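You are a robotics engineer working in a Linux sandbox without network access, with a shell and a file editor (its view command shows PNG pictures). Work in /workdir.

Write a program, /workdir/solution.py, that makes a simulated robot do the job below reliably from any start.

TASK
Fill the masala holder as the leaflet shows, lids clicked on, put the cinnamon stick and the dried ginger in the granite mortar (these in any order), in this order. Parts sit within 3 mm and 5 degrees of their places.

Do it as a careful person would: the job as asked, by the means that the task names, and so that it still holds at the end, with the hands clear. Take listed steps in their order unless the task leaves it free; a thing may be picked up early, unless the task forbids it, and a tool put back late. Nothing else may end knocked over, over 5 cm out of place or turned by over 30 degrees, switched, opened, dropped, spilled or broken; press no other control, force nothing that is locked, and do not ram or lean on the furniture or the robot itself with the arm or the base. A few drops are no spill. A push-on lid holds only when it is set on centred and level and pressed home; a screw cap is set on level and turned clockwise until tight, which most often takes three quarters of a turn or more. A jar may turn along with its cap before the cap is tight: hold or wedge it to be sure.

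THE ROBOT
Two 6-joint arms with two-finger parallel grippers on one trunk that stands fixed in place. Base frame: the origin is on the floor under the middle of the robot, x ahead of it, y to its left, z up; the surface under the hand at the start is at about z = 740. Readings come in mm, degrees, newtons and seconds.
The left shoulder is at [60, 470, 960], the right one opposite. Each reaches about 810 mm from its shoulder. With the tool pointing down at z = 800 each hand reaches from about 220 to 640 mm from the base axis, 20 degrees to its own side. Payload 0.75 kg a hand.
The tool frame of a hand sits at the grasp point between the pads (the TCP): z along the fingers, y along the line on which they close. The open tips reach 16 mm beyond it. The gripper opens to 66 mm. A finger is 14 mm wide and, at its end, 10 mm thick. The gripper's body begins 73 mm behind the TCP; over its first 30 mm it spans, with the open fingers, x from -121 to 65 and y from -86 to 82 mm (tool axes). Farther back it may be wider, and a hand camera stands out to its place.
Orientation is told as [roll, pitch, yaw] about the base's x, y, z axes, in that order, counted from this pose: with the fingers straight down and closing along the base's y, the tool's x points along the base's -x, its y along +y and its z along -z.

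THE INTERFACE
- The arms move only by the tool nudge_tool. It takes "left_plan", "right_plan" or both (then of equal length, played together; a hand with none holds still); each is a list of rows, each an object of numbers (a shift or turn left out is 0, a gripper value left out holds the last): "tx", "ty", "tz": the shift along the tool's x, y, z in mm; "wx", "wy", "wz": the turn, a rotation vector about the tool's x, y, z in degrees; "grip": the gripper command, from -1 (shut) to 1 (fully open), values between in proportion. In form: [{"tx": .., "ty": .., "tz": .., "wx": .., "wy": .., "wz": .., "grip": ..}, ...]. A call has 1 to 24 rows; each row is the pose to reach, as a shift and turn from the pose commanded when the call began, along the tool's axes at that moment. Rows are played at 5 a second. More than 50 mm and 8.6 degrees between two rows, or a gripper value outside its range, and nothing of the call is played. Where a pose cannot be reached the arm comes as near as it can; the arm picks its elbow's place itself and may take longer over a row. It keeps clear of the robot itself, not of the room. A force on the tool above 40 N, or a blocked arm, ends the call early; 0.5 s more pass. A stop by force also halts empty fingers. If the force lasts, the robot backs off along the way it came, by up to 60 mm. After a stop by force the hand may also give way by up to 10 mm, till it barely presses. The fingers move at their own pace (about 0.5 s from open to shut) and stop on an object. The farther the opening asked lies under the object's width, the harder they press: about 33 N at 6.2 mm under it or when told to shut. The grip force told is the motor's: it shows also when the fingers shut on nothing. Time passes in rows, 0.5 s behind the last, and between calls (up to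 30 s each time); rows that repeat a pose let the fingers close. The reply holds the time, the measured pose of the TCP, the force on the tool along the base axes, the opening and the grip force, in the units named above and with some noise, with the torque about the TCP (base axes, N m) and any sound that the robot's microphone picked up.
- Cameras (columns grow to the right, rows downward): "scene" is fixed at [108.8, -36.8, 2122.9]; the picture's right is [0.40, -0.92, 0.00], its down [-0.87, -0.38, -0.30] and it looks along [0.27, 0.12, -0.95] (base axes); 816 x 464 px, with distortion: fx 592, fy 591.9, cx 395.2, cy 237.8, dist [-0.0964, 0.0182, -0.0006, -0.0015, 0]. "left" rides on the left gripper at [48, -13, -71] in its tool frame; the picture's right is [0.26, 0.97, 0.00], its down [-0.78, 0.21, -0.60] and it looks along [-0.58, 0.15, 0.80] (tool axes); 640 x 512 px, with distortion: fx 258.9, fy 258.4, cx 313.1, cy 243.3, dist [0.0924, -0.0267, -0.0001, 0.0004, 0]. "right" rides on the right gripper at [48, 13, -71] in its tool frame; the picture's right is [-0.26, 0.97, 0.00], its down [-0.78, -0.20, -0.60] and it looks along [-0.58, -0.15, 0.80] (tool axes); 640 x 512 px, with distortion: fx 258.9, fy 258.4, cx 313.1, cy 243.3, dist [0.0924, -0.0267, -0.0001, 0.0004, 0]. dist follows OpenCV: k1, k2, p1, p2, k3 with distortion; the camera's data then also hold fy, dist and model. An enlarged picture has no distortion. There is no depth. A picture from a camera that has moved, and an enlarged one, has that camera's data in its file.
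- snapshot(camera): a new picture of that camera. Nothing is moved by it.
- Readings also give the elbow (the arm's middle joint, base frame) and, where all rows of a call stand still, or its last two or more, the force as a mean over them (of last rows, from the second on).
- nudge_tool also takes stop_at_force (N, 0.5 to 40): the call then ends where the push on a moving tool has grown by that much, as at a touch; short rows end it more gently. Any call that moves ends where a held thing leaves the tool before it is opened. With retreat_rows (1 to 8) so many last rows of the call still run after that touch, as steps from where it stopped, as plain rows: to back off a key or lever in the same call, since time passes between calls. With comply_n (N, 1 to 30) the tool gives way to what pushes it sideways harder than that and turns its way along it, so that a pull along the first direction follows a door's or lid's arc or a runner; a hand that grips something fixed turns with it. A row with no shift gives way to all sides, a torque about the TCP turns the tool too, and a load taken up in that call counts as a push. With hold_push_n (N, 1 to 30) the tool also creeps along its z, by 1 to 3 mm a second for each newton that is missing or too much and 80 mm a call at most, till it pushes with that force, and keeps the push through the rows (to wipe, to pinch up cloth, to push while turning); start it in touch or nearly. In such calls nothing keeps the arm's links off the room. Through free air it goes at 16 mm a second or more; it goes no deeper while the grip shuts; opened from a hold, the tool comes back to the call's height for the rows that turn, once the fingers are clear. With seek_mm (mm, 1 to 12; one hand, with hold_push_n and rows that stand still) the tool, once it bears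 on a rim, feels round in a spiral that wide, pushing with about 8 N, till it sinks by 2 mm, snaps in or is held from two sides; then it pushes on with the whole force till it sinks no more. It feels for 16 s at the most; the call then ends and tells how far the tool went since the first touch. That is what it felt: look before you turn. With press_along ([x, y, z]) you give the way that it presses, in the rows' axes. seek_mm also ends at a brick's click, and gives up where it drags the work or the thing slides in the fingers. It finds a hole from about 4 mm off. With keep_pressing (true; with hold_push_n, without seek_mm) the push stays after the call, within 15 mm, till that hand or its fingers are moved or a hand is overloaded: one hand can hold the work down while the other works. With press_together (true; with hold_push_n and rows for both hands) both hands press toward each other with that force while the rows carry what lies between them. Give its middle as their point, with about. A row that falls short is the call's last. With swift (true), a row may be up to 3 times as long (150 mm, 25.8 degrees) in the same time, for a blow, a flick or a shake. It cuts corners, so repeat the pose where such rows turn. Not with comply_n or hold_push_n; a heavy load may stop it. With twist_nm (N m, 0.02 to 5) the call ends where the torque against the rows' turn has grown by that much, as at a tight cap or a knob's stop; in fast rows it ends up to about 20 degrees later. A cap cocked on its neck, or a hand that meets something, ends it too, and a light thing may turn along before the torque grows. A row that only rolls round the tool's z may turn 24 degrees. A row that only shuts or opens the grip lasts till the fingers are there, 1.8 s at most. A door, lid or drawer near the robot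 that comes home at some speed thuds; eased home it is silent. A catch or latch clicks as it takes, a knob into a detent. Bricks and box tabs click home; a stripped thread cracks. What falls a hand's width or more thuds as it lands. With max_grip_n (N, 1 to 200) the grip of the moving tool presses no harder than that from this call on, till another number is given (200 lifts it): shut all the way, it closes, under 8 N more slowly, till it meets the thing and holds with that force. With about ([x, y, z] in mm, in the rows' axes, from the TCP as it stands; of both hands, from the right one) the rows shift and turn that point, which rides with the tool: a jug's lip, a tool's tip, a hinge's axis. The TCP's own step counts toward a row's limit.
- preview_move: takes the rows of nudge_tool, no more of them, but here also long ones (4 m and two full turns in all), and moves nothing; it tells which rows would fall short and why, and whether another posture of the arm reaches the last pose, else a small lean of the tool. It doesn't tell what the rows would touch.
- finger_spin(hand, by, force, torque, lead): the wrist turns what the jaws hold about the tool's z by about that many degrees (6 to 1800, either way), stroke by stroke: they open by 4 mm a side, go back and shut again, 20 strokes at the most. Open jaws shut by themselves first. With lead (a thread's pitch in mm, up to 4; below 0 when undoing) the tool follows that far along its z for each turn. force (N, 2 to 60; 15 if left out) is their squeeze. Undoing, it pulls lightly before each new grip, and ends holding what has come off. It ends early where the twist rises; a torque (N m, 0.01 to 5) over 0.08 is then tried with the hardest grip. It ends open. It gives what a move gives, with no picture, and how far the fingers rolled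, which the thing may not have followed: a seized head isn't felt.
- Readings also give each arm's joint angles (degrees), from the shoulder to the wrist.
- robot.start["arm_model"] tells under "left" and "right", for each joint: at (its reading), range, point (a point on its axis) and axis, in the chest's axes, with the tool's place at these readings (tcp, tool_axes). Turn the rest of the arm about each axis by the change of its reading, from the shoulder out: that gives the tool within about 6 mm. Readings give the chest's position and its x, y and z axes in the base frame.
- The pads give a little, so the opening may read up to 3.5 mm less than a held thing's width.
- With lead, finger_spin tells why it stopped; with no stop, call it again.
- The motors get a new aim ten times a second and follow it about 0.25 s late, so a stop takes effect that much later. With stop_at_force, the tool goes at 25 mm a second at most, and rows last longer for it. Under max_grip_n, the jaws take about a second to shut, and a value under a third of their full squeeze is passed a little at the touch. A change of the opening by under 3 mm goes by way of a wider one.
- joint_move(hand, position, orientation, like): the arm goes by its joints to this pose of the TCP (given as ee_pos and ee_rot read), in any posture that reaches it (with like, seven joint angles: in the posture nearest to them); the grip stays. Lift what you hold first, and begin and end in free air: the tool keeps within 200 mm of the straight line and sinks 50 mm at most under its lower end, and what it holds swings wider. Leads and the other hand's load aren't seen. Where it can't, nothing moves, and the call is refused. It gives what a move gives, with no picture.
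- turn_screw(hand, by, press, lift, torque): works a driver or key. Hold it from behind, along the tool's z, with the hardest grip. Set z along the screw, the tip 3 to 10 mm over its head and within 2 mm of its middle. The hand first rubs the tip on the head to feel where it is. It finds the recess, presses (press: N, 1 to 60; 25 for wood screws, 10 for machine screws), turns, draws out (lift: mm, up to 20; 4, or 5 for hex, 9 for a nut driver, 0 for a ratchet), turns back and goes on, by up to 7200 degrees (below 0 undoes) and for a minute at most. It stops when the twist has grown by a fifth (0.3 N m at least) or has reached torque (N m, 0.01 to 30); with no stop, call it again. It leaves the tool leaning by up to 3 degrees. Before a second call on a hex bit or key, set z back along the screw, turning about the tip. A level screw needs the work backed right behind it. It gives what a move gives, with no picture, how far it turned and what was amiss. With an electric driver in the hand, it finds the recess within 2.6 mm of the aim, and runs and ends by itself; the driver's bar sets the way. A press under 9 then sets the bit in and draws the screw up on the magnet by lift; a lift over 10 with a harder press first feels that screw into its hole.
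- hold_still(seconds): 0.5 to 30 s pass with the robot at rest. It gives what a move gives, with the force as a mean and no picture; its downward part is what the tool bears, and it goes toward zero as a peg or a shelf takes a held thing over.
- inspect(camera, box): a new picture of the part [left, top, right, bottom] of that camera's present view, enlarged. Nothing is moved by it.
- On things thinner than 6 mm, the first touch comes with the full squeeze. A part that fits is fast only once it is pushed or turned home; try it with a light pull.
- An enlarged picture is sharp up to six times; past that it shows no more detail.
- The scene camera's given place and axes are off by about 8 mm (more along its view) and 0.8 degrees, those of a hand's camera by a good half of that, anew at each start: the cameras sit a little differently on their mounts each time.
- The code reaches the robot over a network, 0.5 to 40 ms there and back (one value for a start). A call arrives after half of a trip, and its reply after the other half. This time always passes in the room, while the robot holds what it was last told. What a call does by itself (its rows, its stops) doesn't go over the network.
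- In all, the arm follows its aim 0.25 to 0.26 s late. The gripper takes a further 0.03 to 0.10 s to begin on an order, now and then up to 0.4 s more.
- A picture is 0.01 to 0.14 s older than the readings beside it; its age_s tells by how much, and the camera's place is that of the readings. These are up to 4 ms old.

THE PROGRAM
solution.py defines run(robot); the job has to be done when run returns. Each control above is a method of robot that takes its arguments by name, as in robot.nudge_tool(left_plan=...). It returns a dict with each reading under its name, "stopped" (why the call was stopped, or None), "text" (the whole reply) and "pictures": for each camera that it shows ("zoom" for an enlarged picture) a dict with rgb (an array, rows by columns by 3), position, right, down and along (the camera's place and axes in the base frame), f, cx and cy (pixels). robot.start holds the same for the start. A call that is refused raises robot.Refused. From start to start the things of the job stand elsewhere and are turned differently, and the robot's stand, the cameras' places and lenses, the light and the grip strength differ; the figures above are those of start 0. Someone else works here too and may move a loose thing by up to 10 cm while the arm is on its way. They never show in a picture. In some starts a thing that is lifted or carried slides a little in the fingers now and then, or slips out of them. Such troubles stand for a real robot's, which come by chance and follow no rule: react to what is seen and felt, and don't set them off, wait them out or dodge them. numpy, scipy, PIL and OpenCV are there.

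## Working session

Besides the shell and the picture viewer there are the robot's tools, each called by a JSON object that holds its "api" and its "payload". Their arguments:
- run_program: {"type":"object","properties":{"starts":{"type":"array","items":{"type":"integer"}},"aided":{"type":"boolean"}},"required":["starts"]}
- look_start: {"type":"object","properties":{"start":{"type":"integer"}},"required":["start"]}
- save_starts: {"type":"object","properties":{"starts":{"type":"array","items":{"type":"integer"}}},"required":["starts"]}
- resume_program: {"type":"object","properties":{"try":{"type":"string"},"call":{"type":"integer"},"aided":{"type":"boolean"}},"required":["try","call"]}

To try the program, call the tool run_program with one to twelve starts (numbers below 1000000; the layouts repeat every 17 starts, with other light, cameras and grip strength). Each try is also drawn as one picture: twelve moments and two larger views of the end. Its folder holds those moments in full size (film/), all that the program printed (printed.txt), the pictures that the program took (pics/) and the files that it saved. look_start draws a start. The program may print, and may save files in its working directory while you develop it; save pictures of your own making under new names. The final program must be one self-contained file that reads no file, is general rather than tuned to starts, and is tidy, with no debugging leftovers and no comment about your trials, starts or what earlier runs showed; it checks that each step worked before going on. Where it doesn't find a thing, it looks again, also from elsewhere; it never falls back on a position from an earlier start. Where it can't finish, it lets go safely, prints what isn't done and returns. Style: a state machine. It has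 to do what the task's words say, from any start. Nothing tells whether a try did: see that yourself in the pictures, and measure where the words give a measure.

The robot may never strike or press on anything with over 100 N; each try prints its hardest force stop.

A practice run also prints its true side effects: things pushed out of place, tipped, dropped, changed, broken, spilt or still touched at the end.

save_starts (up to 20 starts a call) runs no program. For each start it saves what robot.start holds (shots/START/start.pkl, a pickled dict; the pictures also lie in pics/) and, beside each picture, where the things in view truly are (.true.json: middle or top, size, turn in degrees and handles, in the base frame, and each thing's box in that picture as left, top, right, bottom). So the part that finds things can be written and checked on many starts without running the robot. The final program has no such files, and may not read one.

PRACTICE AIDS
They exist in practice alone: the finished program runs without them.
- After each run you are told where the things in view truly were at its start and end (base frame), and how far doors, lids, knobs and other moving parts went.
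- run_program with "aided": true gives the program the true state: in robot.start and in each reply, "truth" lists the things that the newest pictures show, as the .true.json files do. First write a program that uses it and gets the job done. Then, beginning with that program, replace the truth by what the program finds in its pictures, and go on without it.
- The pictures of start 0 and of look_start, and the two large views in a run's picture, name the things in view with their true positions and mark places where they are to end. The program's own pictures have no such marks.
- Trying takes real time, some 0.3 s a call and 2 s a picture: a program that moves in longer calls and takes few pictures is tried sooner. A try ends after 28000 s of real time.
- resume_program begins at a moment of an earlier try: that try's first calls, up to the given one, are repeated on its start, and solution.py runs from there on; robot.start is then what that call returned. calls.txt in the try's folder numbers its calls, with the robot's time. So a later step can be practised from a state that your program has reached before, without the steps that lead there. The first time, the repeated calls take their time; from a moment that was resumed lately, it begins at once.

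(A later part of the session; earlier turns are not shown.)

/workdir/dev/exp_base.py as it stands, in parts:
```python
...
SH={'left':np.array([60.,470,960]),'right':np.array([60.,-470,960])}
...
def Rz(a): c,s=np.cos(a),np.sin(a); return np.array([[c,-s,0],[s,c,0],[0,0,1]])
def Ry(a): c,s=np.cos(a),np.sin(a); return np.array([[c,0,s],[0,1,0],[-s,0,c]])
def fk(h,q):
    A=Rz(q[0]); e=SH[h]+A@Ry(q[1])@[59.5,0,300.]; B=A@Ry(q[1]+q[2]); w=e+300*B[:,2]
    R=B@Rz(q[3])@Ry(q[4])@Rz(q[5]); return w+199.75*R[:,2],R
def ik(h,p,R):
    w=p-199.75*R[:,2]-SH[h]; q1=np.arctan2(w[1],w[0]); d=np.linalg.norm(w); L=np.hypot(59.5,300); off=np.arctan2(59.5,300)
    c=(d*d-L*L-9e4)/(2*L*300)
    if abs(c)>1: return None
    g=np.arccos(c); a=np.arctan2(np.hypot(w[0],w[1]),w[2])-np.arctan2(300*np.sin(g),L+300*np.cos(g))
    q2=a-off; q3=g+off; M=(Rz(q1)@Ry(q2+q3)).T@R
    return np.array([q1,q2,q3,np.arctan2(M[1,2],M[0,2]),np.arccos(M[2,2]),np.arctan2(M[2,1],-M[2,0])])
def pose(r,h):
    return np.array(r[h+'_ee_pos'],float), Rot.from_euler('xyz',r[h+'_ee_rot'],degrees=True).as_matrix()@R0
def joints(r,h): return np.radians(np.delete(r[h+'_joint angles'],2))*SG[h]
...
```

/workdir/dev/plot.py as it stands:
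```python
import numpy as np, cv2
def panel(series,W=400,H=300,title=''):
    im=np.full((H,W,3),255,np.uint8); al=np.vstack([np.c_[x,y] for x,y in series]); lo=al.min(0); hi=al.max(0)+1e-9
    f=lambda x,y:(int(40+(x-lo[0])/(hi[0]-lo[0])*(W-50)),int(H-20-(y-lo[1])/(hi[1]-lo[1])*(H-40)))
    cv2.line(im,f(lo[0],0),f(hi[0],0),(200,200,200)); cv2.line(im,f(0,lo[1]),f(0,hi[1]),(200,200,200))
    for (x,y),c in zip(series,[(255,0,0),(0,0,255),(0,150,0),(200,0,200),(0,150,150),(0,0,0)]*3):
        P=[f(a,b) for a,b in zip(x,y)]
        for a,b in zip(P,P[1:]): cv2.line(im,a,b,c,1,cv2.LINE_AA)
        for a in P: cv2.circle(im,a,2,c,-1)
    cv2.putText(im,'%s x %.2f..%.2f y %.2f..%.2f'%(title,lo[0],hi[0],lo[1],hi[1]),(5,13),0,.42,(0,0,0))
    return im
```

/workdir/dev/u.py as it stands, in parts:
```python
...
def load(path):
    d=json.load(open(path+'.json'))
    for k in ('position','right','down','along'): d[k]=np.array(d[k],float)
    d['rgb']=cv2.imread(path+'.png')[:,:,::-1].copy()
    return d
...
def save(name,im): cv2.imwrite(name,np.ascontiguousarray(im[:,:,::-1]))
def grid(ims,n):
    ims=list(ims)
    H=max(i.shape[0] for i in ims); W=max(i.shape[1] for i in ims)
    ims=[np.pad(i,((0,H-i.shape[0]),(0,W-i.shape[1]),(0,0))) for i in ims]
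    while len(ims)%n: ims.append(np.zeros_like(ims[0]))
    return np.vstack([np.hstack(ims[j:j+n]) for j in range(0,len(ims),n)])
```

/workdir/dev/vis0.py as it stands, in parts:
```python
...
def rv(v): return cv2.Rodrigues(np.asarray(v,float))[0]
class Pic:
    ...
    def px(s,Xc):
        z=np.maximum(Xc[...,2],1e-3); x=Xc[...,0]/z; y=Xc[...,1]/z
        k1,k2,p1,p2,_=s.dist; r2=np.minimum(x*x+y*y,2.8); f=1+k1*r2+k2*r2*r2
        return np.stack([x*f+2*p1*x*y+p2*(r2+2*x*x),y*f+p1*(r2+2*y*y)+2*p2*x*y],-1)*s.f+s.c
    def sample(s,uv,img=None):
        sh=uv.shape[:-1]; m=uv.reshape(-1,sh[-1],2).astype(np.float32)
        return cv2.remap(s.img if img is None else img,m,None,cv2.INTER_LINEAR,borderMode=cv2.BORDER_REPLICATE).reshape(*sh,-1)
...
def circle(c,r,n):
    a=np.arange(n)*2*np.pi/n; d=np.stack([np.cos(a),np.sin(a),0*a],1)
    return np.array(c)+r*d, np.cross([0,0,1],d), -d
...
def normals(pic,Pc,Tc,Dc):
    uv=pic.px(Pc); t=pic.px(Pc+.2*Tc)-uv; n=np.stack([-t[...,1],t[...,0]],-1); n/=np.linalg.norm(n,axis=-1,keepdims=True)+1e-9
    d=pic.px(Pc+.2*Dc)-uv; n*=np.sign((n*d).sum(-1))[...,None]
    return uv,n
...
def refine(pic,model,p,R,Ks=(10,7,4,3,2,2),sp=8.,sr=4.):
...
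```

{"api": "run_program", "payload": {"starts": [2,3,13], "aided": true}}

```text
start 2: the program ran to its end; ended at 375 s after 198 calls; force stops 0; side effects: none; picture: runs/008_start2/film.png
truly, at the start (base frame, mm): teak masala holder middle [447.0, 68.0, 756.0], turned -90.0 degrees; clove tin middle [503.0, 519.0, 766.0], turned 74.0 degrees; cardamom tin middle [282.0, 269.0, 772.0], turned -125.0 degrees; pepper tin middle [358.0, 310.0, 772.0], turned 145.0 degrees; tea leaf tin middle [646.0, 408.0, 766.0], turned -73.0 degrees; granite mortar middle [426.0, -265.0, 773.0], turned -141.0 degrees; granite pestle middle [520.0, -212.0, 760.0], turned -90.0 degrees; wooden scoop middle [303.0, -249.0, 755.0], turned 33.0 degrees; steel tin lid middle [541.0, 432.0, 753.0], turned 4.0 degrees; steel tin lid middle [534.0, 286.0, 753.0], turned 97.0 degrees; steel tin lid middle [635.0, 253.0, 751.0], turned 153.0 degrees; steel tin lid middle [369.0, 479.0, 753.0], turned 40.0 degrees; cinnamon stick middle [599.0, 136.0, 754.0], turned -13.0 degrees; dried ginger middle [379.0, -147.0, 754.0], turned 128.0 degrees; cream work board middle [432.0, 68.0, 745.0], turned -90.0 degrees
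truly, at the end (base frame, mm): teak masala holder middle [444.0, 122.0, 756.0], turned -94.0 degrees; clove tin middle [503.0, 519.0, 766.0], turned 74.0 degrees; cardamom tin middle [282.0, 269.0, 772.0], turned -125.0 degrees; pepper tin middle [358.0, 322.0, 772.0], turned 144.0 degrees; tea leaf tin middle [646.0, 408.0, 766.0], turned -73.0 degrees; granite mortar middle [426.0, -265.0, 773.0], turned -141.0 degrees; granite pestle middle [520.0, -212.0, 760.0], turned -90.0 degrees; wooden scoop middle [303.0, -249.0, 755.0], turned 33.0 degrees; steel tin lid middle [541.0, 432.0, 753.0], turned 4.0 degrees; steel tin lid middle [535.0, 315.0, 753.0], turned 96.0 degrees; steel tin lid middle [635.0, 253.0, 751.0], turned 153.0 degrees; steel tin lid middle [369.0, 479.0, 753.0], turned 40.0 degrees; cinnamon stick middle [599.0, 136.0, 754.0], turned -13.0 degrees; dried ginger middle [379.0, -147.0, 754.0], turned 128.0 degrees

start 3: the program ran to its end; ended at 373 s after 198 calls; force stops 0; side effects: none; picture: runs/008_start3/film.png
truly, at the start (base frame, mm): teak masala holder middle [497.0, 18.0, 756.0], turned -90.0 degrees; clove tin middle [371.0, 235.0, 772.0], turned 60.0 degrees; cardamom tin middle [333.0, 70.0, 772.0], turned 66.0 degrees; pepper tin middle [360.0, 386.0, 772.0], turned -15.0 degrees; tea leaf tin middle [355.0, 155.0, 772.0], turned -95.0 degrees; granite mortar middle [477.0, -334.0, 773.0], turned -130.0 degrees; granite pestle middle [570.0, -262.0, 760.0], turned -90.0 degrees; wooden scoop middle [328.0, -285.0, 755.0], turned -68.0 degrees; steel tin lid middle [724.0, 267.0, 747.0], turned -129.0 degrees; steel tin lid middle [519.0, 447.0, 752.0], turned -17.0 degrees; steel tin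 lid middle [682.0, 92.0, 751.0], turned 22.0 degrees; steel tin lid middle [562.0, 257.0, 753.0], turned 125.0 degrees; cinnamon stick middle [382.0, 312.0, 754.0], turned -164.0 degrees; dried ginger middle [306.0, 272.0, 754.0], turned -140.0 degrees; cream work board middle [482.0, 18.0, 745.0], turned -90.0 degrees
truly, at the end (base frame, mm): teak masala holder middle [514.0, 34.0, 756.0], turned -89.0 degrees; clove tin middle [371.0, 235.0, 772.0], turned 60.0 degrees; cardamom tin middle [333.0, 70.0, 772.0], turned 66.0 degrees; pepper tin middle [360.0, 386.0, 772.0], turned -15.0 degrees; tea leaf tin middle [355.0, 155.0, 772.0], turned -95.0 degrees; granite mortar middle [477.0, -334.0, 773.0], turned -130.0 degrees; granite pestle middle [570.0, -262.0, 760.0], turned -90.0 degrees; wooden scoop middle [328.0, -285.0, 755.0], turned -68.0 degrees; steel tin lid middle [724.0, 267.0, 747.0], turned -129.0 degrees; steel tin lid middle [519.0, 447.0, 752.0], turned -17.0 degrees; steel tin lid middle [682.0, 92.0, 751.0], turned 22.0 degrees; steel tin lid middle [562.0, 257.0, 753.0], turned 125.0 degrees; cinnamon stick middle [382.0, 312.0, 754.0], turned -164.0 degrees; dried ginger middle [306.0, 272.0, 754.0], turned -140.0 degrees

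start 13: the program ran to its end; ended at 384 s after 208 calls; force stops 1, the hardest at 40 N; side effects: none; picture: runs/008_start13/film.png
truly, at the start (base frame, mm): teak masala holder middle [509.0, 77.0, 756.0], turned -96.0 degrees; clove tin middle [410.0, 407.0, 772.0], turned -20.0 degrees; cardamom tin middle [614.0, 387.0, 772.0], turned -79.0 degrees; pepper tin middle [307.0, 424.0, 772.0], turned -133.0 degrees; tea leaf tin middle [696.0, 117.0, 766.0], turned 90.0 degrees; granite mortar middle [461.0, -234.0, 773.0], turned 116.0 degrees; granite pestle middle [570.0, -212.0, 760.0], turned -90.0 degrees; wooden scoop middle [363.0, -210.0, 755.0], turned 90.0 degrees; steel tin lid middle [544.0, 490.0, 753.0], turned 46.0 degrees; steel tin lid middle [684.0, 249.0, 751.0], turned 48.0 degrees; steel tin lid middle [541.0, 329.0, 753.0], turned 168.0 degrees; steel tin lid middle [699.0, 415.0, 747.0], turned -125.0 degrees; cinnamon stick middle [335.0, 64.0, 754.0], turned 40.0 degrees; dried ginger middle [324.0, 195.0, 754.0], turned 64.0 degrees; cream work board middle [482.0, 68.0, 745.0], turned -90.0 degrees
truly, at the end (base frame, mm): teak masala holder middle [496.0, 69.0, 756.0], turned -96.0 degrees; clove tin middle [410.0, 407.0, 772.0], turned -20.0 degrees; cardamom tin middle [614.0, 387.0, 772.0], turned -79.0 degrees; pepper tin middle [307.0, 424.0, 772.0], turned -133.0 degrees; tea leaf tin middle [696.0, 117.0, 766.0], turned 90.0 degrees; granite mortar middle [461.0, -234.0, 773.0], turned 116.0 degrees; granite pestle middle [570.0, -212.0, 760.0], turned -90.0 degrees; wooden scoop middle [363.0, -210.0, 755.0], turned 90.0 degrees; steel tin lid middle [544.0, 490.0, 753.0], turned 46.0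 degrees; steel tin lid middle [684.0, 249.0, 751.0], turned 48.0 degrees; steel tin lid middle [541.0, 329.0, 753.0], turned 168.0 degrees; steel tin lid middle [699.0, 415.0, 747.0], turned -125.0 degrees; cinnamon stick middle [335.0, 64.0, 754.0], turned 40.0 degrees; dried ginger middle [324.0, 195.0, 754.0], turned 64.0 degrees
```

```bash
cd /workdir; awk 'NR%2==1 || /STOP|name/' runs/008_start3/out.txt | cut -c1-330; grep -E "STOP|name" runs/008_start13/out.txt runs/008_start2/out.txt| cut -c1-400
```

```text
left 795 [486.1, 27.9, 791.6] [0.0, -24.1, -40.1] [1.4, -1.4, 0.7] [0.11, 0.07, -0.03]
left 785 [486.3, 27.8, 781.8] [0.0, -24.1, -40.0] [0.5, -1.4, 0.8] [0.06, 0.11, -0.01]
left 775 [488.2, 25.8, 781.5] [-0.1, -25.1, -40.0] [-4.7, 4.3, 10.5] [0.17, 0.15, 0.03]
left 765 [490.4, 23.5, 781.3] [-0.1, -26.0, -40.0] [-6.9, 7.3, 17.8] [0.14, 0.14, 0.01]
left 755 [492.6, 21.1, 781.2] [-0.2, -27.1, -39.9] [-7.8, 8.7, 22.0] [0.21, 0.18, 0.02]
[{'name': 'tea leaf tin', 'centre': [355.0, 155.0, 772.0], 'size': [44.0, 44.0, 52.0], 'yaw': -95.0, 'tilt': 0, 'foot_top_z': [746.0, 798.0]}, {'name': 'leaflet', 'centre': [855.0, -4.0, 873.0], 'size': [420.0, 193.0, 265.0], 'yaw': -94.0, 'tilt': 0, 'foot_top_z': [740.0, 1005.0]}]
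right 790 [486.1, 7.7, 783.8] [0.0, -24.1, 39.8] [0.7, 0.7, 0.7] [-0.04, 0.1, -0.03]
right 780 [487.0, 8.9, 781.9] [0.2, -24.7, 39.6] [-1.6, -3.3, 9.4] [-0.08, 0.2, 0.0]
right 770 [488.4, 10.8, 781.7] [0.4, -25.5, 39.5] [-5.5, -7.4, 15.8] [-0.03, 0.25, 0.03]
right 760 [490.9, 13.6, 781.7] [0.7, -26.6, 39.3] [-5.7, -8.1, 18.9] [0.0, 0.3, 0.01]
right 750 [492.5, 15.5, 781.3] [0.8, -27.4, 39.3] [-9.7, -11.2, 23.9] [-0.01, 0.28, 0.03]
[{'name': 'tea leaf tin', 'centre': [355.0, 155.0, 772.0], 'size': [44.0, 44.0, 52.0], 'yaw': -95.0, 'tilt': 0, 'foot_top_z': [746.0, 798.0]}]
runs/008_start13/out.txt:[{'name': 'tea leaf tin', 'centre': [696.0, 117.0, 766.0], 'size': [44.0, 44.0, 52.0], 'yaw': 90.0, 'tilt': 0, 'foot_top_z': [740.0, 792.0]}, {'name': 'leaflet', 'centre': [857.0, 60.0, 873.0], 'size': [420.0, 193.0, 265.0], 'yaw': -92.0, 'tilt': 0, 'foot_top_z': [740.0, 1005.0]}]
runs/008_start13/out.txt:STOP stopped in row 2 (right hand): the force on the tool passed its limit at 40 N (the readings are from after the stop); the commanded pose is now the measured one
runs/008_start13/out.txt:[{'name': 'tea leaf tin', 'centre': [696.0, 117.0, 766.0], 'size': [44.0, 44.0, 52.0], 'yaw': 90.0, 'tilt': 0, 'foot_top_z': [740.0, 792.0]}]
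runs/008_start2/out.txt:[{'name': 'tea leaf tin', 'centre': [646.0, 408.0, 766.0], 'size': [44.0, 44.0, 52.0], 'yaw': -73.0, 'tilt': 0, 'foot_top_z': [740.0, 792.0]}, {'name': 'leaflet', 'centre': [792.0, 57.0, 873.0], 'size': [420.0, 193.0, 265.0], 'yaw': -91.0, 'tilt': 0, 'foot_top_z': [740.0, 1005.0]}]
runs/008_start2/out.txt:[{'name': 'tea leaf tin', 'centre': [646.0, 408.0, 766.0], 'size': [44.0, 44.0, 52.0], 'yaw': -73.0, 'tilt': 0, 'foot_top_z': [740.0, 792.0]}]
```

View /workdir/runs/008_start2/film.png

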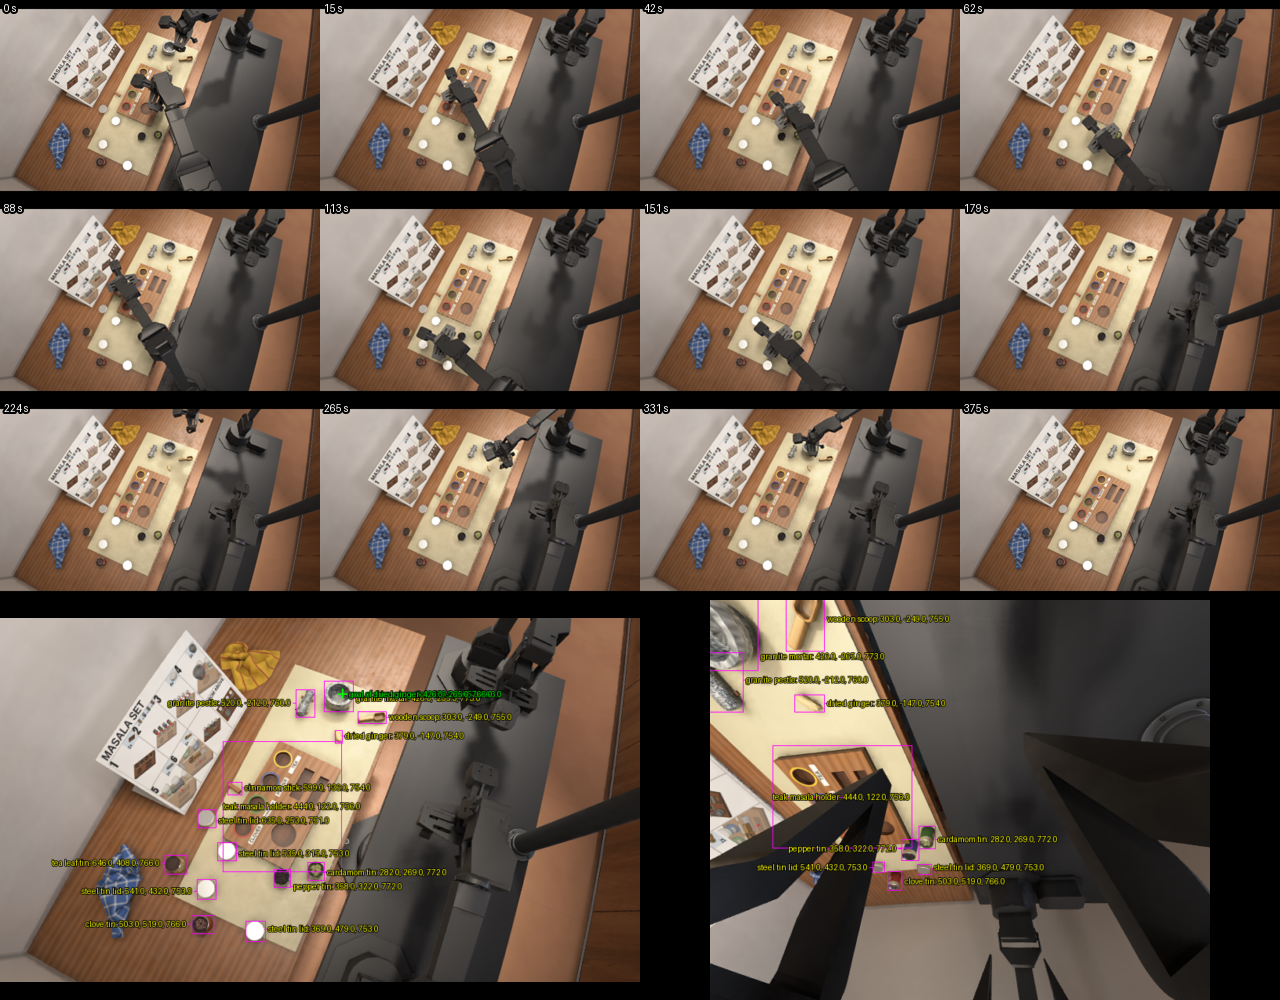

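```bash
cd /workdir; cat > /tmp/a.py <<'EOF'
import sys,time; sys.path.insert(0,'/workdir/dev')
from u import *
from exp_base import *
np.set_printoptions(precision=1,suppress=True,linewidth=170)
L=pickle.load(open(f'runs/008_start2/log.pkl','rb'))
for e in L[-27:]:
    if 'r' in e:
        h=e['h']; hc=[t['centre'] for t in e['r']['truth'] if 'holder' in t['name']]
        print(e['r']['time_s'],e['cmd'][0],e['r'][h+'_ee_pos'],np.degrees(joints(e['r'],h)),e['r'][h+'_wrist_force'],hc)
np.set_printoptions(precision=2)
def grav(h,q):
    A=Rz(q[0]); s=SH[h]; e=s+A@Ry(q[1])@[60,0,300.]; B=A@Ry(q[1]+q[2]); w=e+300*B[:,2]; C=B@Rz(q[3]); R=C@Ry(q[4])@Rz(q[5])
    ax=[A[:,2],A[:,1],A[:,1],B[:,2],C[:,1],R[:,2]]; pt=[s,s,e,w,w,w]
    ms=[((s+e)/2,1.3,1),((e+w)/2,1.0,2),(w+80*R[:,2]-10*R[:,0],.9,5)]
    return np.array([sum(np.cross(c-pt[j],[0,0,-9.81*m])@ax[j] for c,m,k in ms if k>=j) for j in range(6)])/1000
from plot import panel
S=[[] for j in range(6)]
for s in (2,3,13):
  L=pickle.load(open(f'runs/008_start{s}/log.pkl','rb'))
  for h in SH:
    for tag in ('dir1','dir-1','dith'):
        E=[e for e in L if e.get('tag')==tag and e['h']==h]
        lag=np.degrees([ik(h,*e['cmd'])-joints(e['r'],h) for e in E]); G=np.array([grav(h,joints(e['r'],h)) for e in E])
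        k=np.polyfit(G[:,1],lag[:,1],1); k3=np.polyfit(G[:,2],lag[:,2],1)
        print(s,h[0],'%5s'%tag,lag.mean(0),lag.std(0),'q2fit',k,'%.2f'%(lag[:,1]-np.polyval(k,G[:,1])).std())
        if s==3 and h=='left':
            for j in range(6): o=np.argsort(G[:,j] if j in(1,2,4) else G[:,1]); S[j].append(((G[:,j] if j in(1,2,4) else G[:,1])[o],lag[o,j]))
save('/tmp/m.png',grid([panel(x,title='j%d'%(i%6)) for i,x in enumerate(S)],3))
EOF
python3 /tmp/a.py
```

```text
347.1 [437.  60. 900.] [434.3, 55.4, 861.7] [56.8 54.2 43.5 -8.3 62.1 19.4] [0.3, 0.7, -1.7] [[444.0, 122.0, 756.0]]
349.5 [ 336. -265.  900.] [336.1, -265.0, 888.6] [ 58.8   0.5 142.4 -81.5  41.1 125.9] [2.1, 1.9, -2.2] [[444.0, 122.0, 756.0]]
350.8 [ 336. -265.  840.] [335.1, -264.9, 838.2] [ 59.1  11.5 144.7 -98.5  41.4 148.3] [1.0, 1.0, 0.9] [[444.0, 122.0, 756.0]]
351.8 [ 336. -265.  900.] [334.4, -268.7, 886.2] [ 58.8   0.4 143.3 -82.4  41.2 126.3] [0.3, -0.7, -2.2] [[444.0, 122.0, 756.0]]
353.8 [ 371. -265.  900.] [367.8, -266.9, 896.8] [ 33.5   9.7 110.2  -0.2  60.3  33.3] [-1.6, -1.8, -0.6] [[444.0, 122.0, 756.0]]
354.9 [ 371. -265.  875.] [370.1, -264.8, 874.9] [ 33.5  12.3 111.2   0.1  56.6  33.3] [0.9, -0.5, 1.1] [[444.0, 122.0, 756.0]]
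355.7 [ 371. -265.  900.] [365.7, -267.9, 883.2] [ 33.5  11.8 110.1   0.   60.4  33.3] [-0.1, 0.2, -2.7] [[444.0, 122.0, 756.0]]
357.6 [ 430. -212.  900.] [429.8, -211.5, 897.9] [ 49.8  12.9 121.8 -78.3  36.2 113.7] [-0.2, 1.0, 0.8] [[444.0, 122.0, 756.0]]
358.9 [ 430. -212.  840.] [430.2, -211.9, 839.0] [ 49.9  22.1 123.4 -93.5  36.  132. ] [0.5, -0.1, 1.8] [[444.0, 122.0, 756.0]]
359.9 [ 430. -212.  900.] [424.0, -215.4, 879.8] [ 50.2  14.8 122.8 -79.5  36.5 114.7] [0.3, -0.8, -1.7] [[444.0, 122.0, 756.0]]
361.9 [ 465. -212.  900.] [461.3, -213.2, 893.7] [32.7 28.6 81.1 -0.2 70.9 32.6] [-2.5, -2.1, 0.7] [[444.0, 122.0, 756.0]]
363.0 [ 465. -212.  875.] [462.0, -212.2, 872.4] [32.7 30.4 82.5  0.  67.7 32.5] [1.3, 0.1, 2.1] [[444.0, 122.0, 756.0]]
363.8 [ 465. -212.  900.] [459.4, -215.1, 879.1] [32.5 30.4 81.2  0.  70.8 32.4] [-0.6, -1.1, -0.9] [[444.0, 122.0, 756.0]]
365.7 [ 213. -249.  900.] [213.6, -251.7, 897.3] [ 89.4  -4.7 146.5 -61.8  59.1 133.3] [-0.7, 0.8, 1.1] [[444.0, 122.0, 756.0]]
367.1 [ 213. -249.  840.] [212.8, -249.8, 842.7] [ 90.    8.7 148.3 -71.5  53.8 150.9] [0.0, 0.3, 1.9] [[444.0, 122.0, 756.0]]
368.0 [ 213. -249.  900.] [212.3, -252.9, 895.0] [ 90.   -3.9 146.7 -62.1  59.6 133.2] [-0.4, -0.6, -2.5] [[444.0, 122.0, 756.0]]
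370.0 [ 248. -249.  900.] [245.3, -252.4, 897.0] [ 49.9  -4.2 127.9  -0.5  56.6  49.9] [-1.7, -2.0, -0.9] [[444.0, 122.0, 756.0]]
371.1 [ 248. -249.  875.] [247.8, -249.7, 875.5] [ 49.6  -0.9 129.1   0.   52.   49.5] [0.3, -0.1, 1.8] [[444.0, 122.0, 756.0]]
371.9 [ 248. -249.  900.] [244.8, -253.9, 888.2] [ 49.5  -2.3 127.9  -0.1  56.5  49.4] [-0.3, 1.0, -2.6] [[444.0, 122.0, 756.0]]
373.2 [ 330. -300. 1000.] [324.2, -301.0, 986.1] [ 32.6  -5.3 110.5   0.   76.9   2.6] [-0.5, -0.1, -2.0] [[444.0, 122.0, 756.0]]
375.5 [  60.  -147.2 1092.9] [61.8, -151.6, 1087.0] [ 89.6 -10.5  96.6   0.1  89.5   0.1] [0.3, -2.0, -2.0] [[444.0, 122.0, 756.0]]
2 l  dir1 [ 0.1  -0.13 -0.83  0.13  0.13  0.03] [0.11 0.15 0.23 0.16 0.21 0.26] q2fit [-0.03  0.09] 0.12
2 l dir-1 [-0.14 -2.18  0.26 -0.05 -0.3  -0.19] [0.13 0.51 0.17 0.13 0.17 0.15] q2fit [-0.22 -0.73] 0.11
2 l  dith [ 0.02 -1.04 -0.27 -0.02  0.02 -0.07] [0.09 0.4  0.17 0.09 0.11 0.19] q2fit [-0.16 -0.02] 0.18
2 r  dir1 [ 0.15 -0.1  -0.86  0.16  0.24  0.13] [0.1  0.2  0.29 0.1  0.19 0.22] q2fit [-0.04  0.18] 0.19
2 r dir-1 [-0.18 -2.2   0.11 -0.16 -0.32  0.  ] [0.1  0.36 0.11 0.14 0.13 0.21] q2fit [-0.18 -0.9 ] 0.12
2 r  dith [-0.03 -1.13 -0.37  0.01  0.01  0.01] [0.1  0.22 0.18 0.14 0.21 0.2 ] q2fit [-0.1  -0.44] 0.12
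3 l  dir1 [ 0.17 -0.13 -0.8   0.05  0.14  0.17] [0.11 0.15 0.17 0.15 0.13 0.23] q2fit [-0.04  0.14] 0.11
3 l dir-1 [-0.13 -2.16  0.12 -0.11 -0.33 -0.14] [0.07 0.5  0.15 0.14 0.22 0.19] q2fit [-0.2  -0.76] 0.09
3 l  dith [-0.03 -1.08 -0.34  0.01 -0.14 -0.08] [0.08 0.35 0.18 0.12 0.14 0.13] q2fit [-0.11 -0.29] 0.20
3 r  dir1 [ 0.18 -0.2  -0.83  0.11  0.17  0.18] [0.07 0.17 0.12 0.1  0.17 0.15] q2fit [-0.07  0.3 ] 0.10
3 r dir-1 [-0.17 -2.17  0.14 -0.07 -0.39 -0.09] [0.12 0.41 0.16 0.12 0.15 0.22] q2fit [-0.2  -0.68] 0.10
3 r  dith [-0.02 -1.15 -0.36  0.   -0.02 -0.01] [0.11 0.29 0.14 0.12 0.18 0.19] q2fit [-0.12 -0.26] 0.16
13 l  dir1 [ 0.12 -0.05 -0.82  0.11  0.1   0.1 ] [0.1  0.19 0.13 0.15 0.15 0.21] q2fit [-0.07  0.41] 0.09
13 l dir-1 [-0.12 -2.35  0.21 -0.08 -0.4  -0.22] [0.07 0.52 0.19 0.19 0.19 0.19] q2fit [-0.2  -0.92] 0.13
13 l  dith [-0.   -1.18 -0.36 -0.02 -0.06 -0.05] [0.06 0.31 0.15 0.14 0.09 0.17] q2fit [-0.12 -0.36] 0.12
13 r  dir1 [ 0.13 -0.12 -0.65  0.14  0.06  0.18] [0.08 0.21 0.17 0.1  0.15 0.15] q2fit [-0.08  0.45] 0.14
13 r dir-1 [-0.1  -2.42  0.04 -0.17 -0.27 -0.  ] [0.1  0.37 0.18 0.13 0.13 0.14] q2fit [-0.18 -1.07] 0.10
13 r  dith [-0.01 -1.18 -0.4  -0.01  0.01 -0.07] [0.05 0.34 0.26 0.15 0.2  0.14] q2fit [-0.14 -0.17] 0.20
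```

View /tmp/m.png

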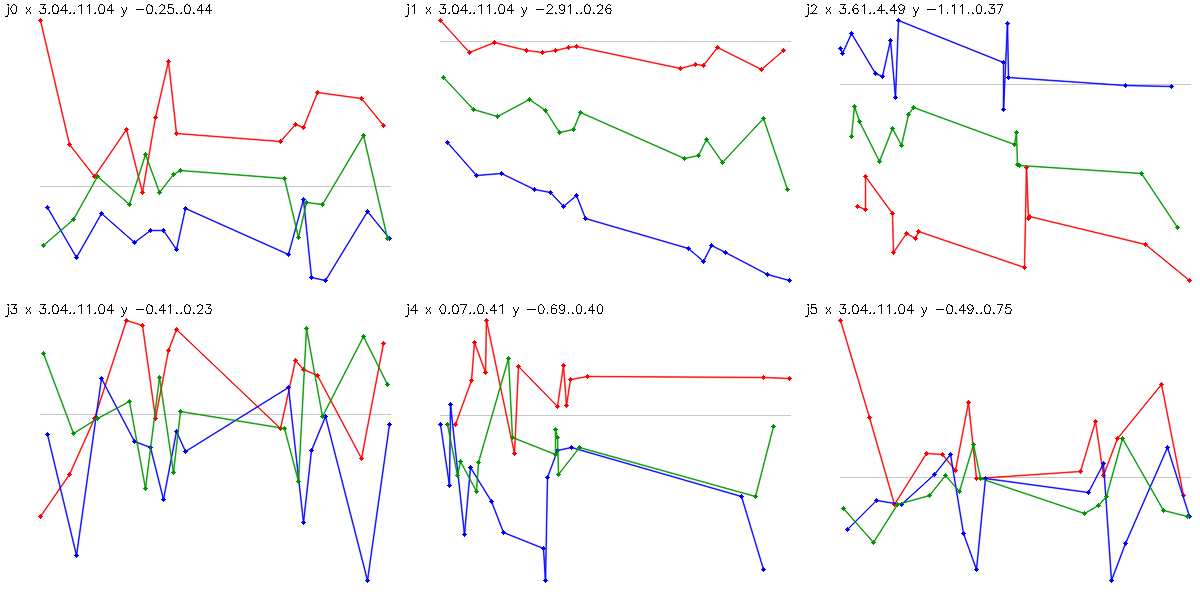

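```bash
cd /workdir
cat > /tmp/a.py <<'EOF'
import sys,time; sys.path.insert(0,'/workdir/dev')
from u import *
fs=sorted(glob.glob('runs/008_start3/pics/*_right.png'))[1:]
ims=[load(f[:-4])['rgb'] for f in fs]
sel=[ims[i] for i in (0,2,4,5,7,9)]
save('/tmp/m.png',cv2.resize(grid(sel,3),None,fx=.85,fy=.85,interpolation=cv2.INTER_AREA))
EOF
python3 /tmp/a.py
```

```text
(no output)
```

View /tmp/m.png

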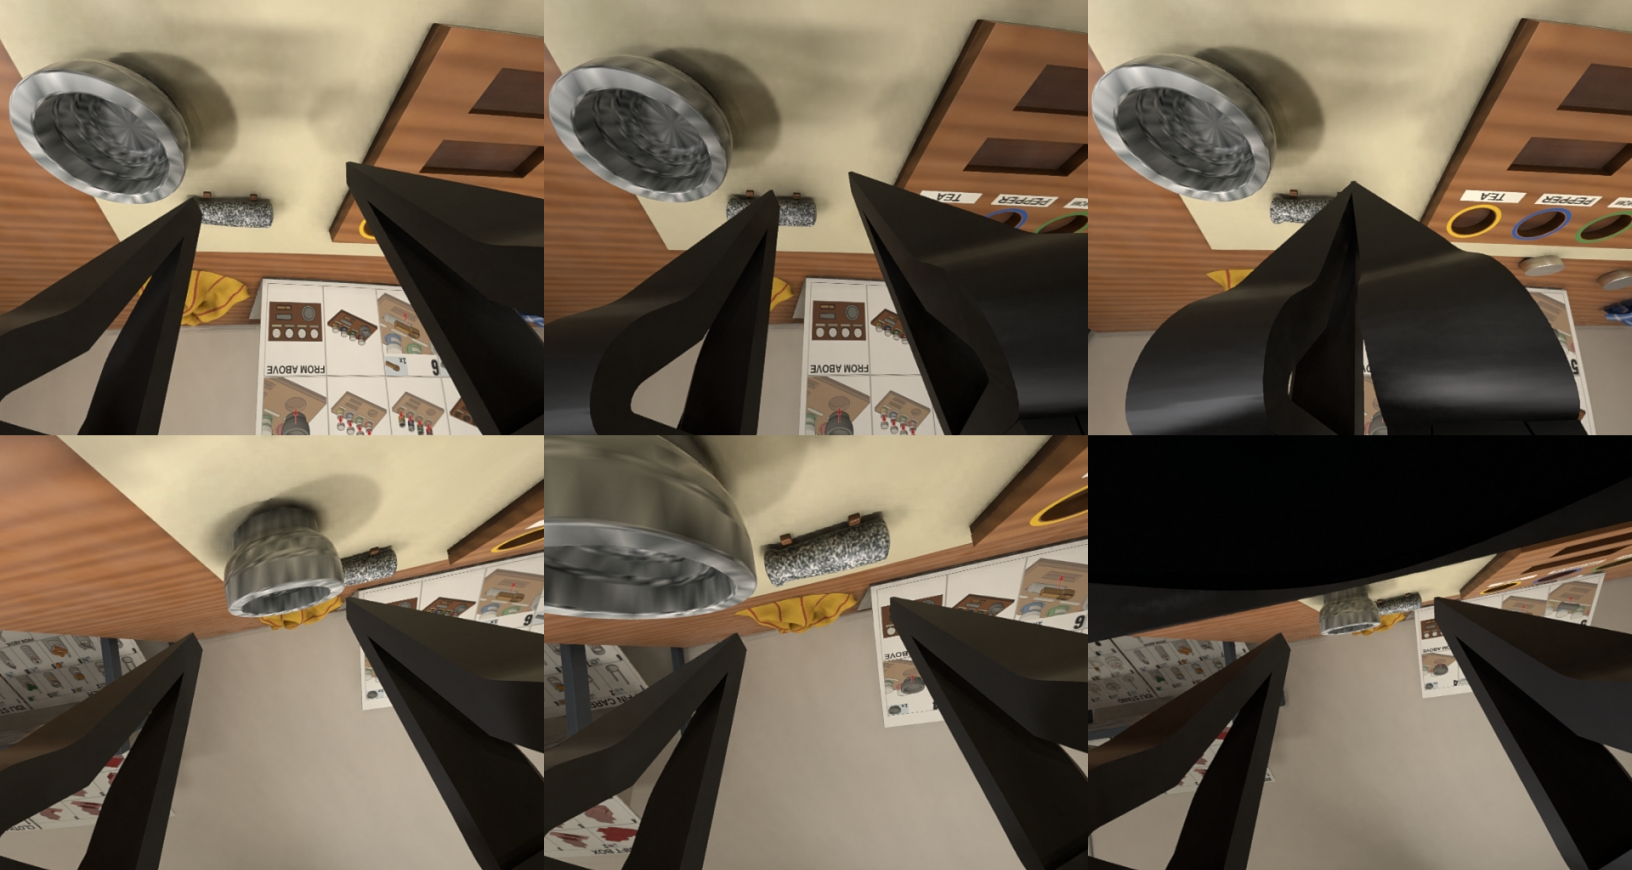

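```bash
cd /workdir; cat > /tmp/a.py <<'EOF'
import sys,time; sys.path.insert(0,'/workdir/dev')
from u import *
from vis0 import *
from exp_base import *
from scipy.optimize import least_squares
np.set_printoptions(precision=2,suppress=True,linewidth=170)
# platform corners
def ray(p,uv):
    K=np.array([[p['f'],0,p['cx']],[0,p['fy'],p['cy']],[0,0,1]]); x=cv2.undistortPoints(np.array([[uv]],float),K,np.array(p['dist'],float))[0,0]
    d=x[0]*p['right']+x[1]*p['down']+p['along']; return d/np.linalg.norm(d)
def tri(obs):
    A=0;b=0
    for s,uv in obs:
        p=pickle.load(open(f'shots/{s}/start.pkl','rb'))['pictures']['scene']; d=ray(p,uv); M=np.eye(3)-np.outer(d,d); A=A+M; b=b+M@p['position']
    return np.linalg.solve(A,b)
print('front right',tri([(2,(569,23)),(4,(635,98)),(8,(664,175)),(14,(616,109)),(7,(591,91)),(10,(700,97)),(5,(686,98))]))
print('front left',tri([(1,(214,115)),(12,(196,77)),(15,(206,109)),(13,(131,262)),(3,(161,256)),(9,(205,296))]))
print('back left',tri([(1,(67,176)),(12,(27,147)),(15,(53,177)),(13,(50,440)),(3,(58,423)),(0,(50,449))]))
# finger lines
def model(m):
    P=[];T=[];D=[]
    for s in (1,-1):
        A=np.array([m[0],33*s,m[1]]);B=np.array([m[2],33*s,m[1]]);C=np.array([m[3],33*s,-25]);E=np.array([m[4],(33+m[5])*s,-10])
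        for a,b,n,d in ((A,B,5,[0,0,-1]),(B,C,24,[1,0,0]),(A,E,20,[-1,0,0])):
            t=np.linspace(.2,.8,n) if n==5 else np.linspace(.06,1,n); P.append(a+t[:,None]*(b-a)); T.append(np.tile((b-a)/np.linalg.norm(b-a),(n,1))); D.append(np.tile(d,(n,1)))
    P=np.vstack(P); return [P,np.vstack(T),np.vstack(D).astype(float),np.tile(-np.ones(3)/3**.5,(len(P),1)),np.zeros(len(P))]
pics=[]
for s in range(17):
    d=pickle.load(open(f'shots/{s}/start.pkl','rb'))
    for h in SH:
        pic=Pic(d['pictures'][h]); tp,tR=pose(d,h); pics.append((h,pic,tR.T@(pic.p-tp),tR.T@pic.R))
for h in SH: print(h,np.mean([p[2] for p in pics if p[0]==h],0),np.round(np.mean([p[3] for p in pics if p[0]==h],0).T,4).tolist())
m=np.array([5,16,-5,-12,9,10.])
def search(pic,M,p,R):
    P,T,D,W,_=M; uv,n=normals(pic,(P-p)@R,T@R,D@R); g=np.arange(-8,8.1,.8); H=np.stack(np.meshgrid(g,g,g),-1).reshape(-1,3)
    U=pic.px((P[None,::2]-p-H[:,None])@R); G=np.log(pic.img.max(-1)+10)
    sc=np.clip(pic.sample(U-2.5*n[::2],G)-pic.sample(U+2.5*n[::2],G),-.6,.6)[...,0].sum(1); return p+H[sc.argmax()]
for it in range(3):
    M=model(m); obs=[]
    for h,pic,p,R in pics:
        p1=search(pic,M,p,R); p2,R2,inf=refine(pic,M,p1,R,Ks=(12,8,5) if it==0 else (6,4,3),sr=.3); obs.append((p2-p,inf))
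    def res(x):
        P=model(x[:6])[0]; o=[]
        for i,((h,pic,p,R),(dp,inf)) in enumerate(zip(pics,obs)):
            y=x[6+6*i:12+6*i]; o.append(((pic.px((P-p-y[:3])@(R@rv(np.radians(y[3:]))))-inf['tgt'])*inf['nrm']).sum(1)/.5); o.append(y/[2.5,2.5,2.5,.3,.3,.3])
        return np.concatenate(o)
    r=least_squares(res,np.r_[m,np.concatenate([np.r_[o[0],0,0,0] for o in obs])],loss='cauchy',f_scale=2,max_nfev=12); m=r.x[:6]; Y=r.x[6:].reshape(-1,6)
    print(m,np.median(abs(r.fun))*.5,Y.mean(0),Y.std(0),[o[1]['n'] for o in obs])
ims=[]
for i in (0,1,6,7):
    h,pic,p,R=pics[i]; im=pic.rgb.copy()
    for u in pic.px((model(m)[0]-p-Y[i,:3])@(R@rv(np.radians(Y[i,3:])))): cv2.circle(im,tuple(np.round(u).astype(int)),1,(0,255,0),-1)
    ims.append(im[130:400,100:540]); print(i,Y[i])
save('/tmp/m.png',grid(ims,2))
EOF
time python3 /tmp/a.py
```

```text
front right [ 172.36 -590.95  839.87]
front left [168.85 518.3  932.62]
back left [-243.2   599.98  843.46]
left [ 47.84 -12.74 -70.52] [[0.2566, 0.9665, -0.0001], [-0.7758, 0.2059, -0.5965], [-0.5765, 0.1531, 0.8026]]
right [ 48.23  12.72 -70.43] [[-0.2556, 0.9668, -0.0], [-0.776, -0.2052, -0.5964], [-0.5766, -0.1525, 0.8027]]
[  4.23  13.22  -6.01 -12.61   9.31   9.08] 0.3498563190191025 [-3.4   1.12 -5.18  0.35  0.16  0.11] [3.14 3.04 3.32 0.2  1.08 0.53] [np.int64(67), np.int64(68), np.int64(77), np.int64(64), np.int64(54), np.int64(67), np.int64(65), np.int64(68), np.int64(68), np.int64(67), np.int64(71), np.int64(77), np.int64(69), np.int64(66), np.int64(72), np.int64(68), np.int64(45), np.int64(73), np.int64(69), np.int64(78), np.int64(73), np.int64(63), np.int64(77), np.int64(72), np.int64(69), np.int64(68), np.int64(68), np.int64(67), np.int64(75), np.int64(68), np.int64(71), np.int64(68), np.int64(79), np.int64(73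)]
[  4.42  13.11  -5.98 -12.48   9.51   8.7 ] 0.28002169279484124 [-3.24  1.15 -4.68  0.2   0.16  0.14] [3.02 3.15 2.91 0.18 0.97 0.46] [np.int64(92), np.int64(85), np.int64(91), np.int64(81), np.int64(54), np.int64(96), np.int64(95), np.int64(88), np.int64(94), np.int64(96), np.int64(95), np.int64(89), np.int64(91), np.int64(88), np.int64(92), np.int64(80), np.int64(53), np.int64(91), np.int64(98), np.int64(91), np.int64(95), np.int64(97), np.int64(93), np.int64(94), np.int64(87), np.int64(93), np.int64(93), np.int64(78), np.int64(90), np.int64(91), np.int64(92), np.int64(98), np.int64(82), np.int64(83)]
[  4.46  13.05  -5.96 -12.42   9.64   8.37] 0.27544006050296815 [-3.28  1.11 -4.48  0.21  0.15  0.13] [3.24 3.16 3.48 0.16 0.97 0.47] [np.int64(93), np.int64(84), np.int64(91), np.int64(83), np.int64(56), np.int64(96), np.int64(95), np.int64(90), np.int64(93), np.int64(96), np.int64(96), np.int64(90), np.int64(92), np.int64(88), np.int64(92), np.int64(79), np.int64(61), np.int64(95), np.int64(98), np.int64(90), np.int64(96), np.int64(96), np.int64(94), np.int64(94), np.int64(87), np.int64(94), np.int64(94), np.int64(79), np.int64(88), np.int64(93), np.int64(95), np.int64(98), np.int64(84), np.int64(84)]
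0 [-7.09  2.6  -5.98  0.24 -0.89 -0.18]
1 [-1.67 -0.11 -6.13  0.33  0.96  0.77]
6 [-3.56  6.43 -6.38  0.4  -0.34 -0.52]
7 [ 0.64 -3.04  2.01  0.46  0.8   0.23]
real	0m52.281s
user	0m52.809s
sys	0m6.551s
```

View /tmp/m.png

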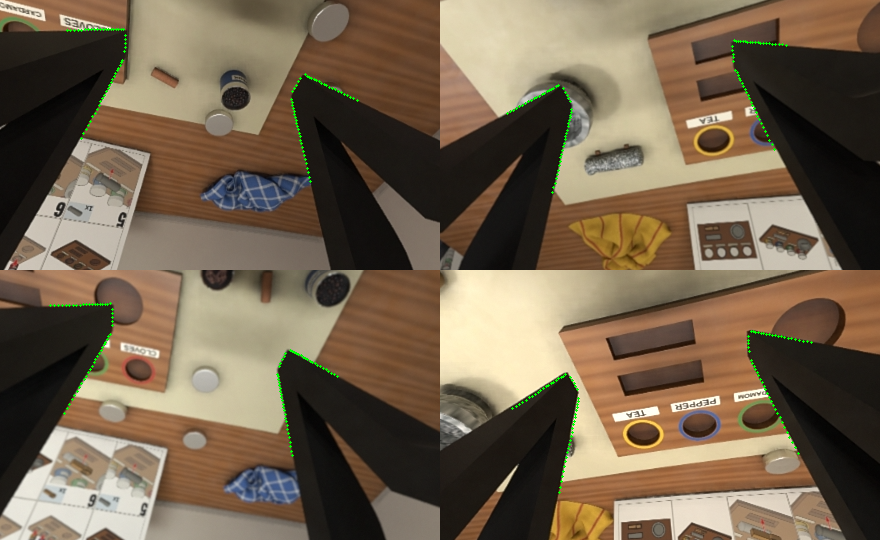

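```bash
cd /workdir; python3 - <<'EOF'
s=open('/tmp/a.py').read()
a=s.index("print('front right'"); b=s.index('# finger lines')
s=s[:a]+"""print('front left',tri([(12,(196,77)),(15,(206,109)),(13,(131,262)),(3,(161,256))]))\n"""+s[b:]
s=s.replace("A=np.array([m[0],33*s,m[1]]);B=np.array([m[2],33*s,m[1]]);C=np.array([m[3],33*s,-25]);E=np.array([m[4],(33+m[5])*s,-10])",
"A=np.array([m[0],33*s,16]);B=np.array([-m[0],(33+m[1])*s,16]);C=np.array([m[3],(33+m[2])*s,-22]);E=np.array([m[4],(33+m[5])*s,-7])")
s=s.replace("m=np.array([5,16,-5,-12,9,10.])","m=np.array([5.2,0,0,-11.7,10.4,8.4])")
s=s.replace("o.append(y/[2.5,2.5,2.5,.3,.3,.3])","o.append(y/[12.5,12.5,12.5,.15,.15,.15])").replace("g=np.arange(-8,8.1,.8)","g=np.arange(-11,11.1,1)").replace("sr=.3","sr=.2")
s=s.replace("[o[1]['n'] for o in obs]","[int(o[1]['n']) for o in obs]").replace("max_nfev=12","max_nfev=25,x_scale='jac'").replace("for it in range(3)","for it in range(2)")
s+="\nprint(np.c_[Y[::2],Y[1::2]]); print(Y[::2].mean(0),Y[1::2].mean(0))"
open('/tmp/a.py','w').write(s)
EOF
time python3 /tmp/a.py
```

```text
front left [173.03 583.09 853.49]
left [ 47.84 -12.74 -70.52] [[0.2566, 0.9665, -0.0001], [-0.7758, 0.2059, -0.5965], [-0.5765, 0.1531, 0.8026]]
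right [ 48.23  12.72 -70.43] [[-0.2556, 0.9668, -0.0], [-0.776, -0.2052, -0.5964], [-0.5766, -0.1525, 0.8027]]
[  5.05  -0.22   2.17 -16.05  10.15   8.74] 0.0940031080762124 [-2.77  0.89 -1.26  0.03  0.15  0.02] [3.48 2.64 4.66 0.21 0.36 0.45] [92, 83, 87, 77, 95, 95, 95, 90, 93, 93, 93, 90, 91, 83, 90, 79, 88, 90, 96, 90, 94, 97, 90, 87, 89, 92, 93, 78, 88, 90, 92, 98, 91, 78]
[  5.05  -0.23   2.9  -17.54   9.82   9.65] 0.08902128343174182 [-2.96  1.   -1.16  0.03  0.08  0.02] [3.57 2.89 4.67 0.19 0.16 0.38] [93, 90, 98, 94, 98, 96, 96, 97, 95, 98, 95, 91, 93, 89, 96, 91, 94, 94, 97, 93, 95, 95, 93, 94, 95, 94, 95, 85, 98, 97, 97, 98, 95, 92]
0 [-6.99  0.76 -2.7   0.26 -0.04 -0.07]
1 [-1.6   2.04 -2.71  0.25 -0.07  0.59]
6 [-3.09  4.6  -3.03  0.15  0.53 -0.38]
7 [ 1.06 -0.99  5.26 -0.09  0.01  0.04]
[[ -6.99   0.76  -2.7    0.26  -0.04  -0.07  -1.6    2.04  -2.71   0.25  -0.07   0.59]
 [ -1.12  -5.11  -1.2   -0.16  -0.04  -0.43  -5.09   7.61   4.65  -0.14   0.16   0.68]
 [-11.37   2.08   7.2    0.15  -0.04  -0.94  -5.6   -0.24   2.5    0.01   0.05   0.26]
 [ -3.09   4.6   -3.03   0.15   0.53  -0.38   1.06  -0.99   5.26  -0.09   0.01   0.04]
 [ -4.55   5.05  -3.31  -0.08   0.05   0.25  -7.57   3.98  -2.47   0.06   0.02   0.08]
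 [ -0.65  -1.39  -4.53  -0.02   0.23  -0.38  -5.99  -2.66  -2.02   0.03   0.06  -0.01]
 [ -4.44   2.53  -0.47   0.01   0.14  -0.55  -3.29   2.9    0.46   0.08   0.19  -0.07]
 [ -1.39  -2.24  -0.75   0.16   0.08  -0.01   2.51   2.16   1.2   -0.01   0.08  -0.13]
 [-11.69  -1.41  11.66  -0.18   0.15  -0.17  -3.96   4.39   4.43  -0.54  -0.03   0.56]
 [ -2.97   0.11   0.59   0.07  -0.01  -0.42  -2.44   2.95  -2.77   0.06  -0.01   0.42]
 [ -0.7   -0.3   -3.02  -0.02   0.13   0.09  -8.09  -2.26   3.74   0.15   0.06  -0.16]
 [ -0.74  -0.63  -2.65  -0.09   0.01  -0.13  -5.26  -0.1   -2.92  -0.12   0.04   0.79]
 [ -0.02  -0.3  -13.08   0.05   0.08  -0.18  -2.25   0.03  -2.77   0.01   0.03  -0.03]
 [  2.15   1.01  -2.65   0.65   0.31   0.09   1.07   5.26  -3.18  -0.07  -0.2    0.43]
 [  2.44  -1.74  -7.4    0.44   0.08  -0.18  -2.23  -0.7    2.24   0.1    0.63  -0.05]
 [ -0.6    0.76  -4.59   0.02   0.14  -0.26  -5.5   -2.5    0.01  -0.11  -0.06   0.55]
 [  2.47   1.17 -10.42  -0.12   0.05  -0.15  -3.12   7.2   -4.87  -0.04   0.05   0.5 ]]
[-2.55  0.29 -2.37  0.08  0.11 -0.22] [-3.37  1.71  0.05 -0.02  0.06  0.26]
real	1m4.935s
user	1m1.586s
sys	0m12.186s
```

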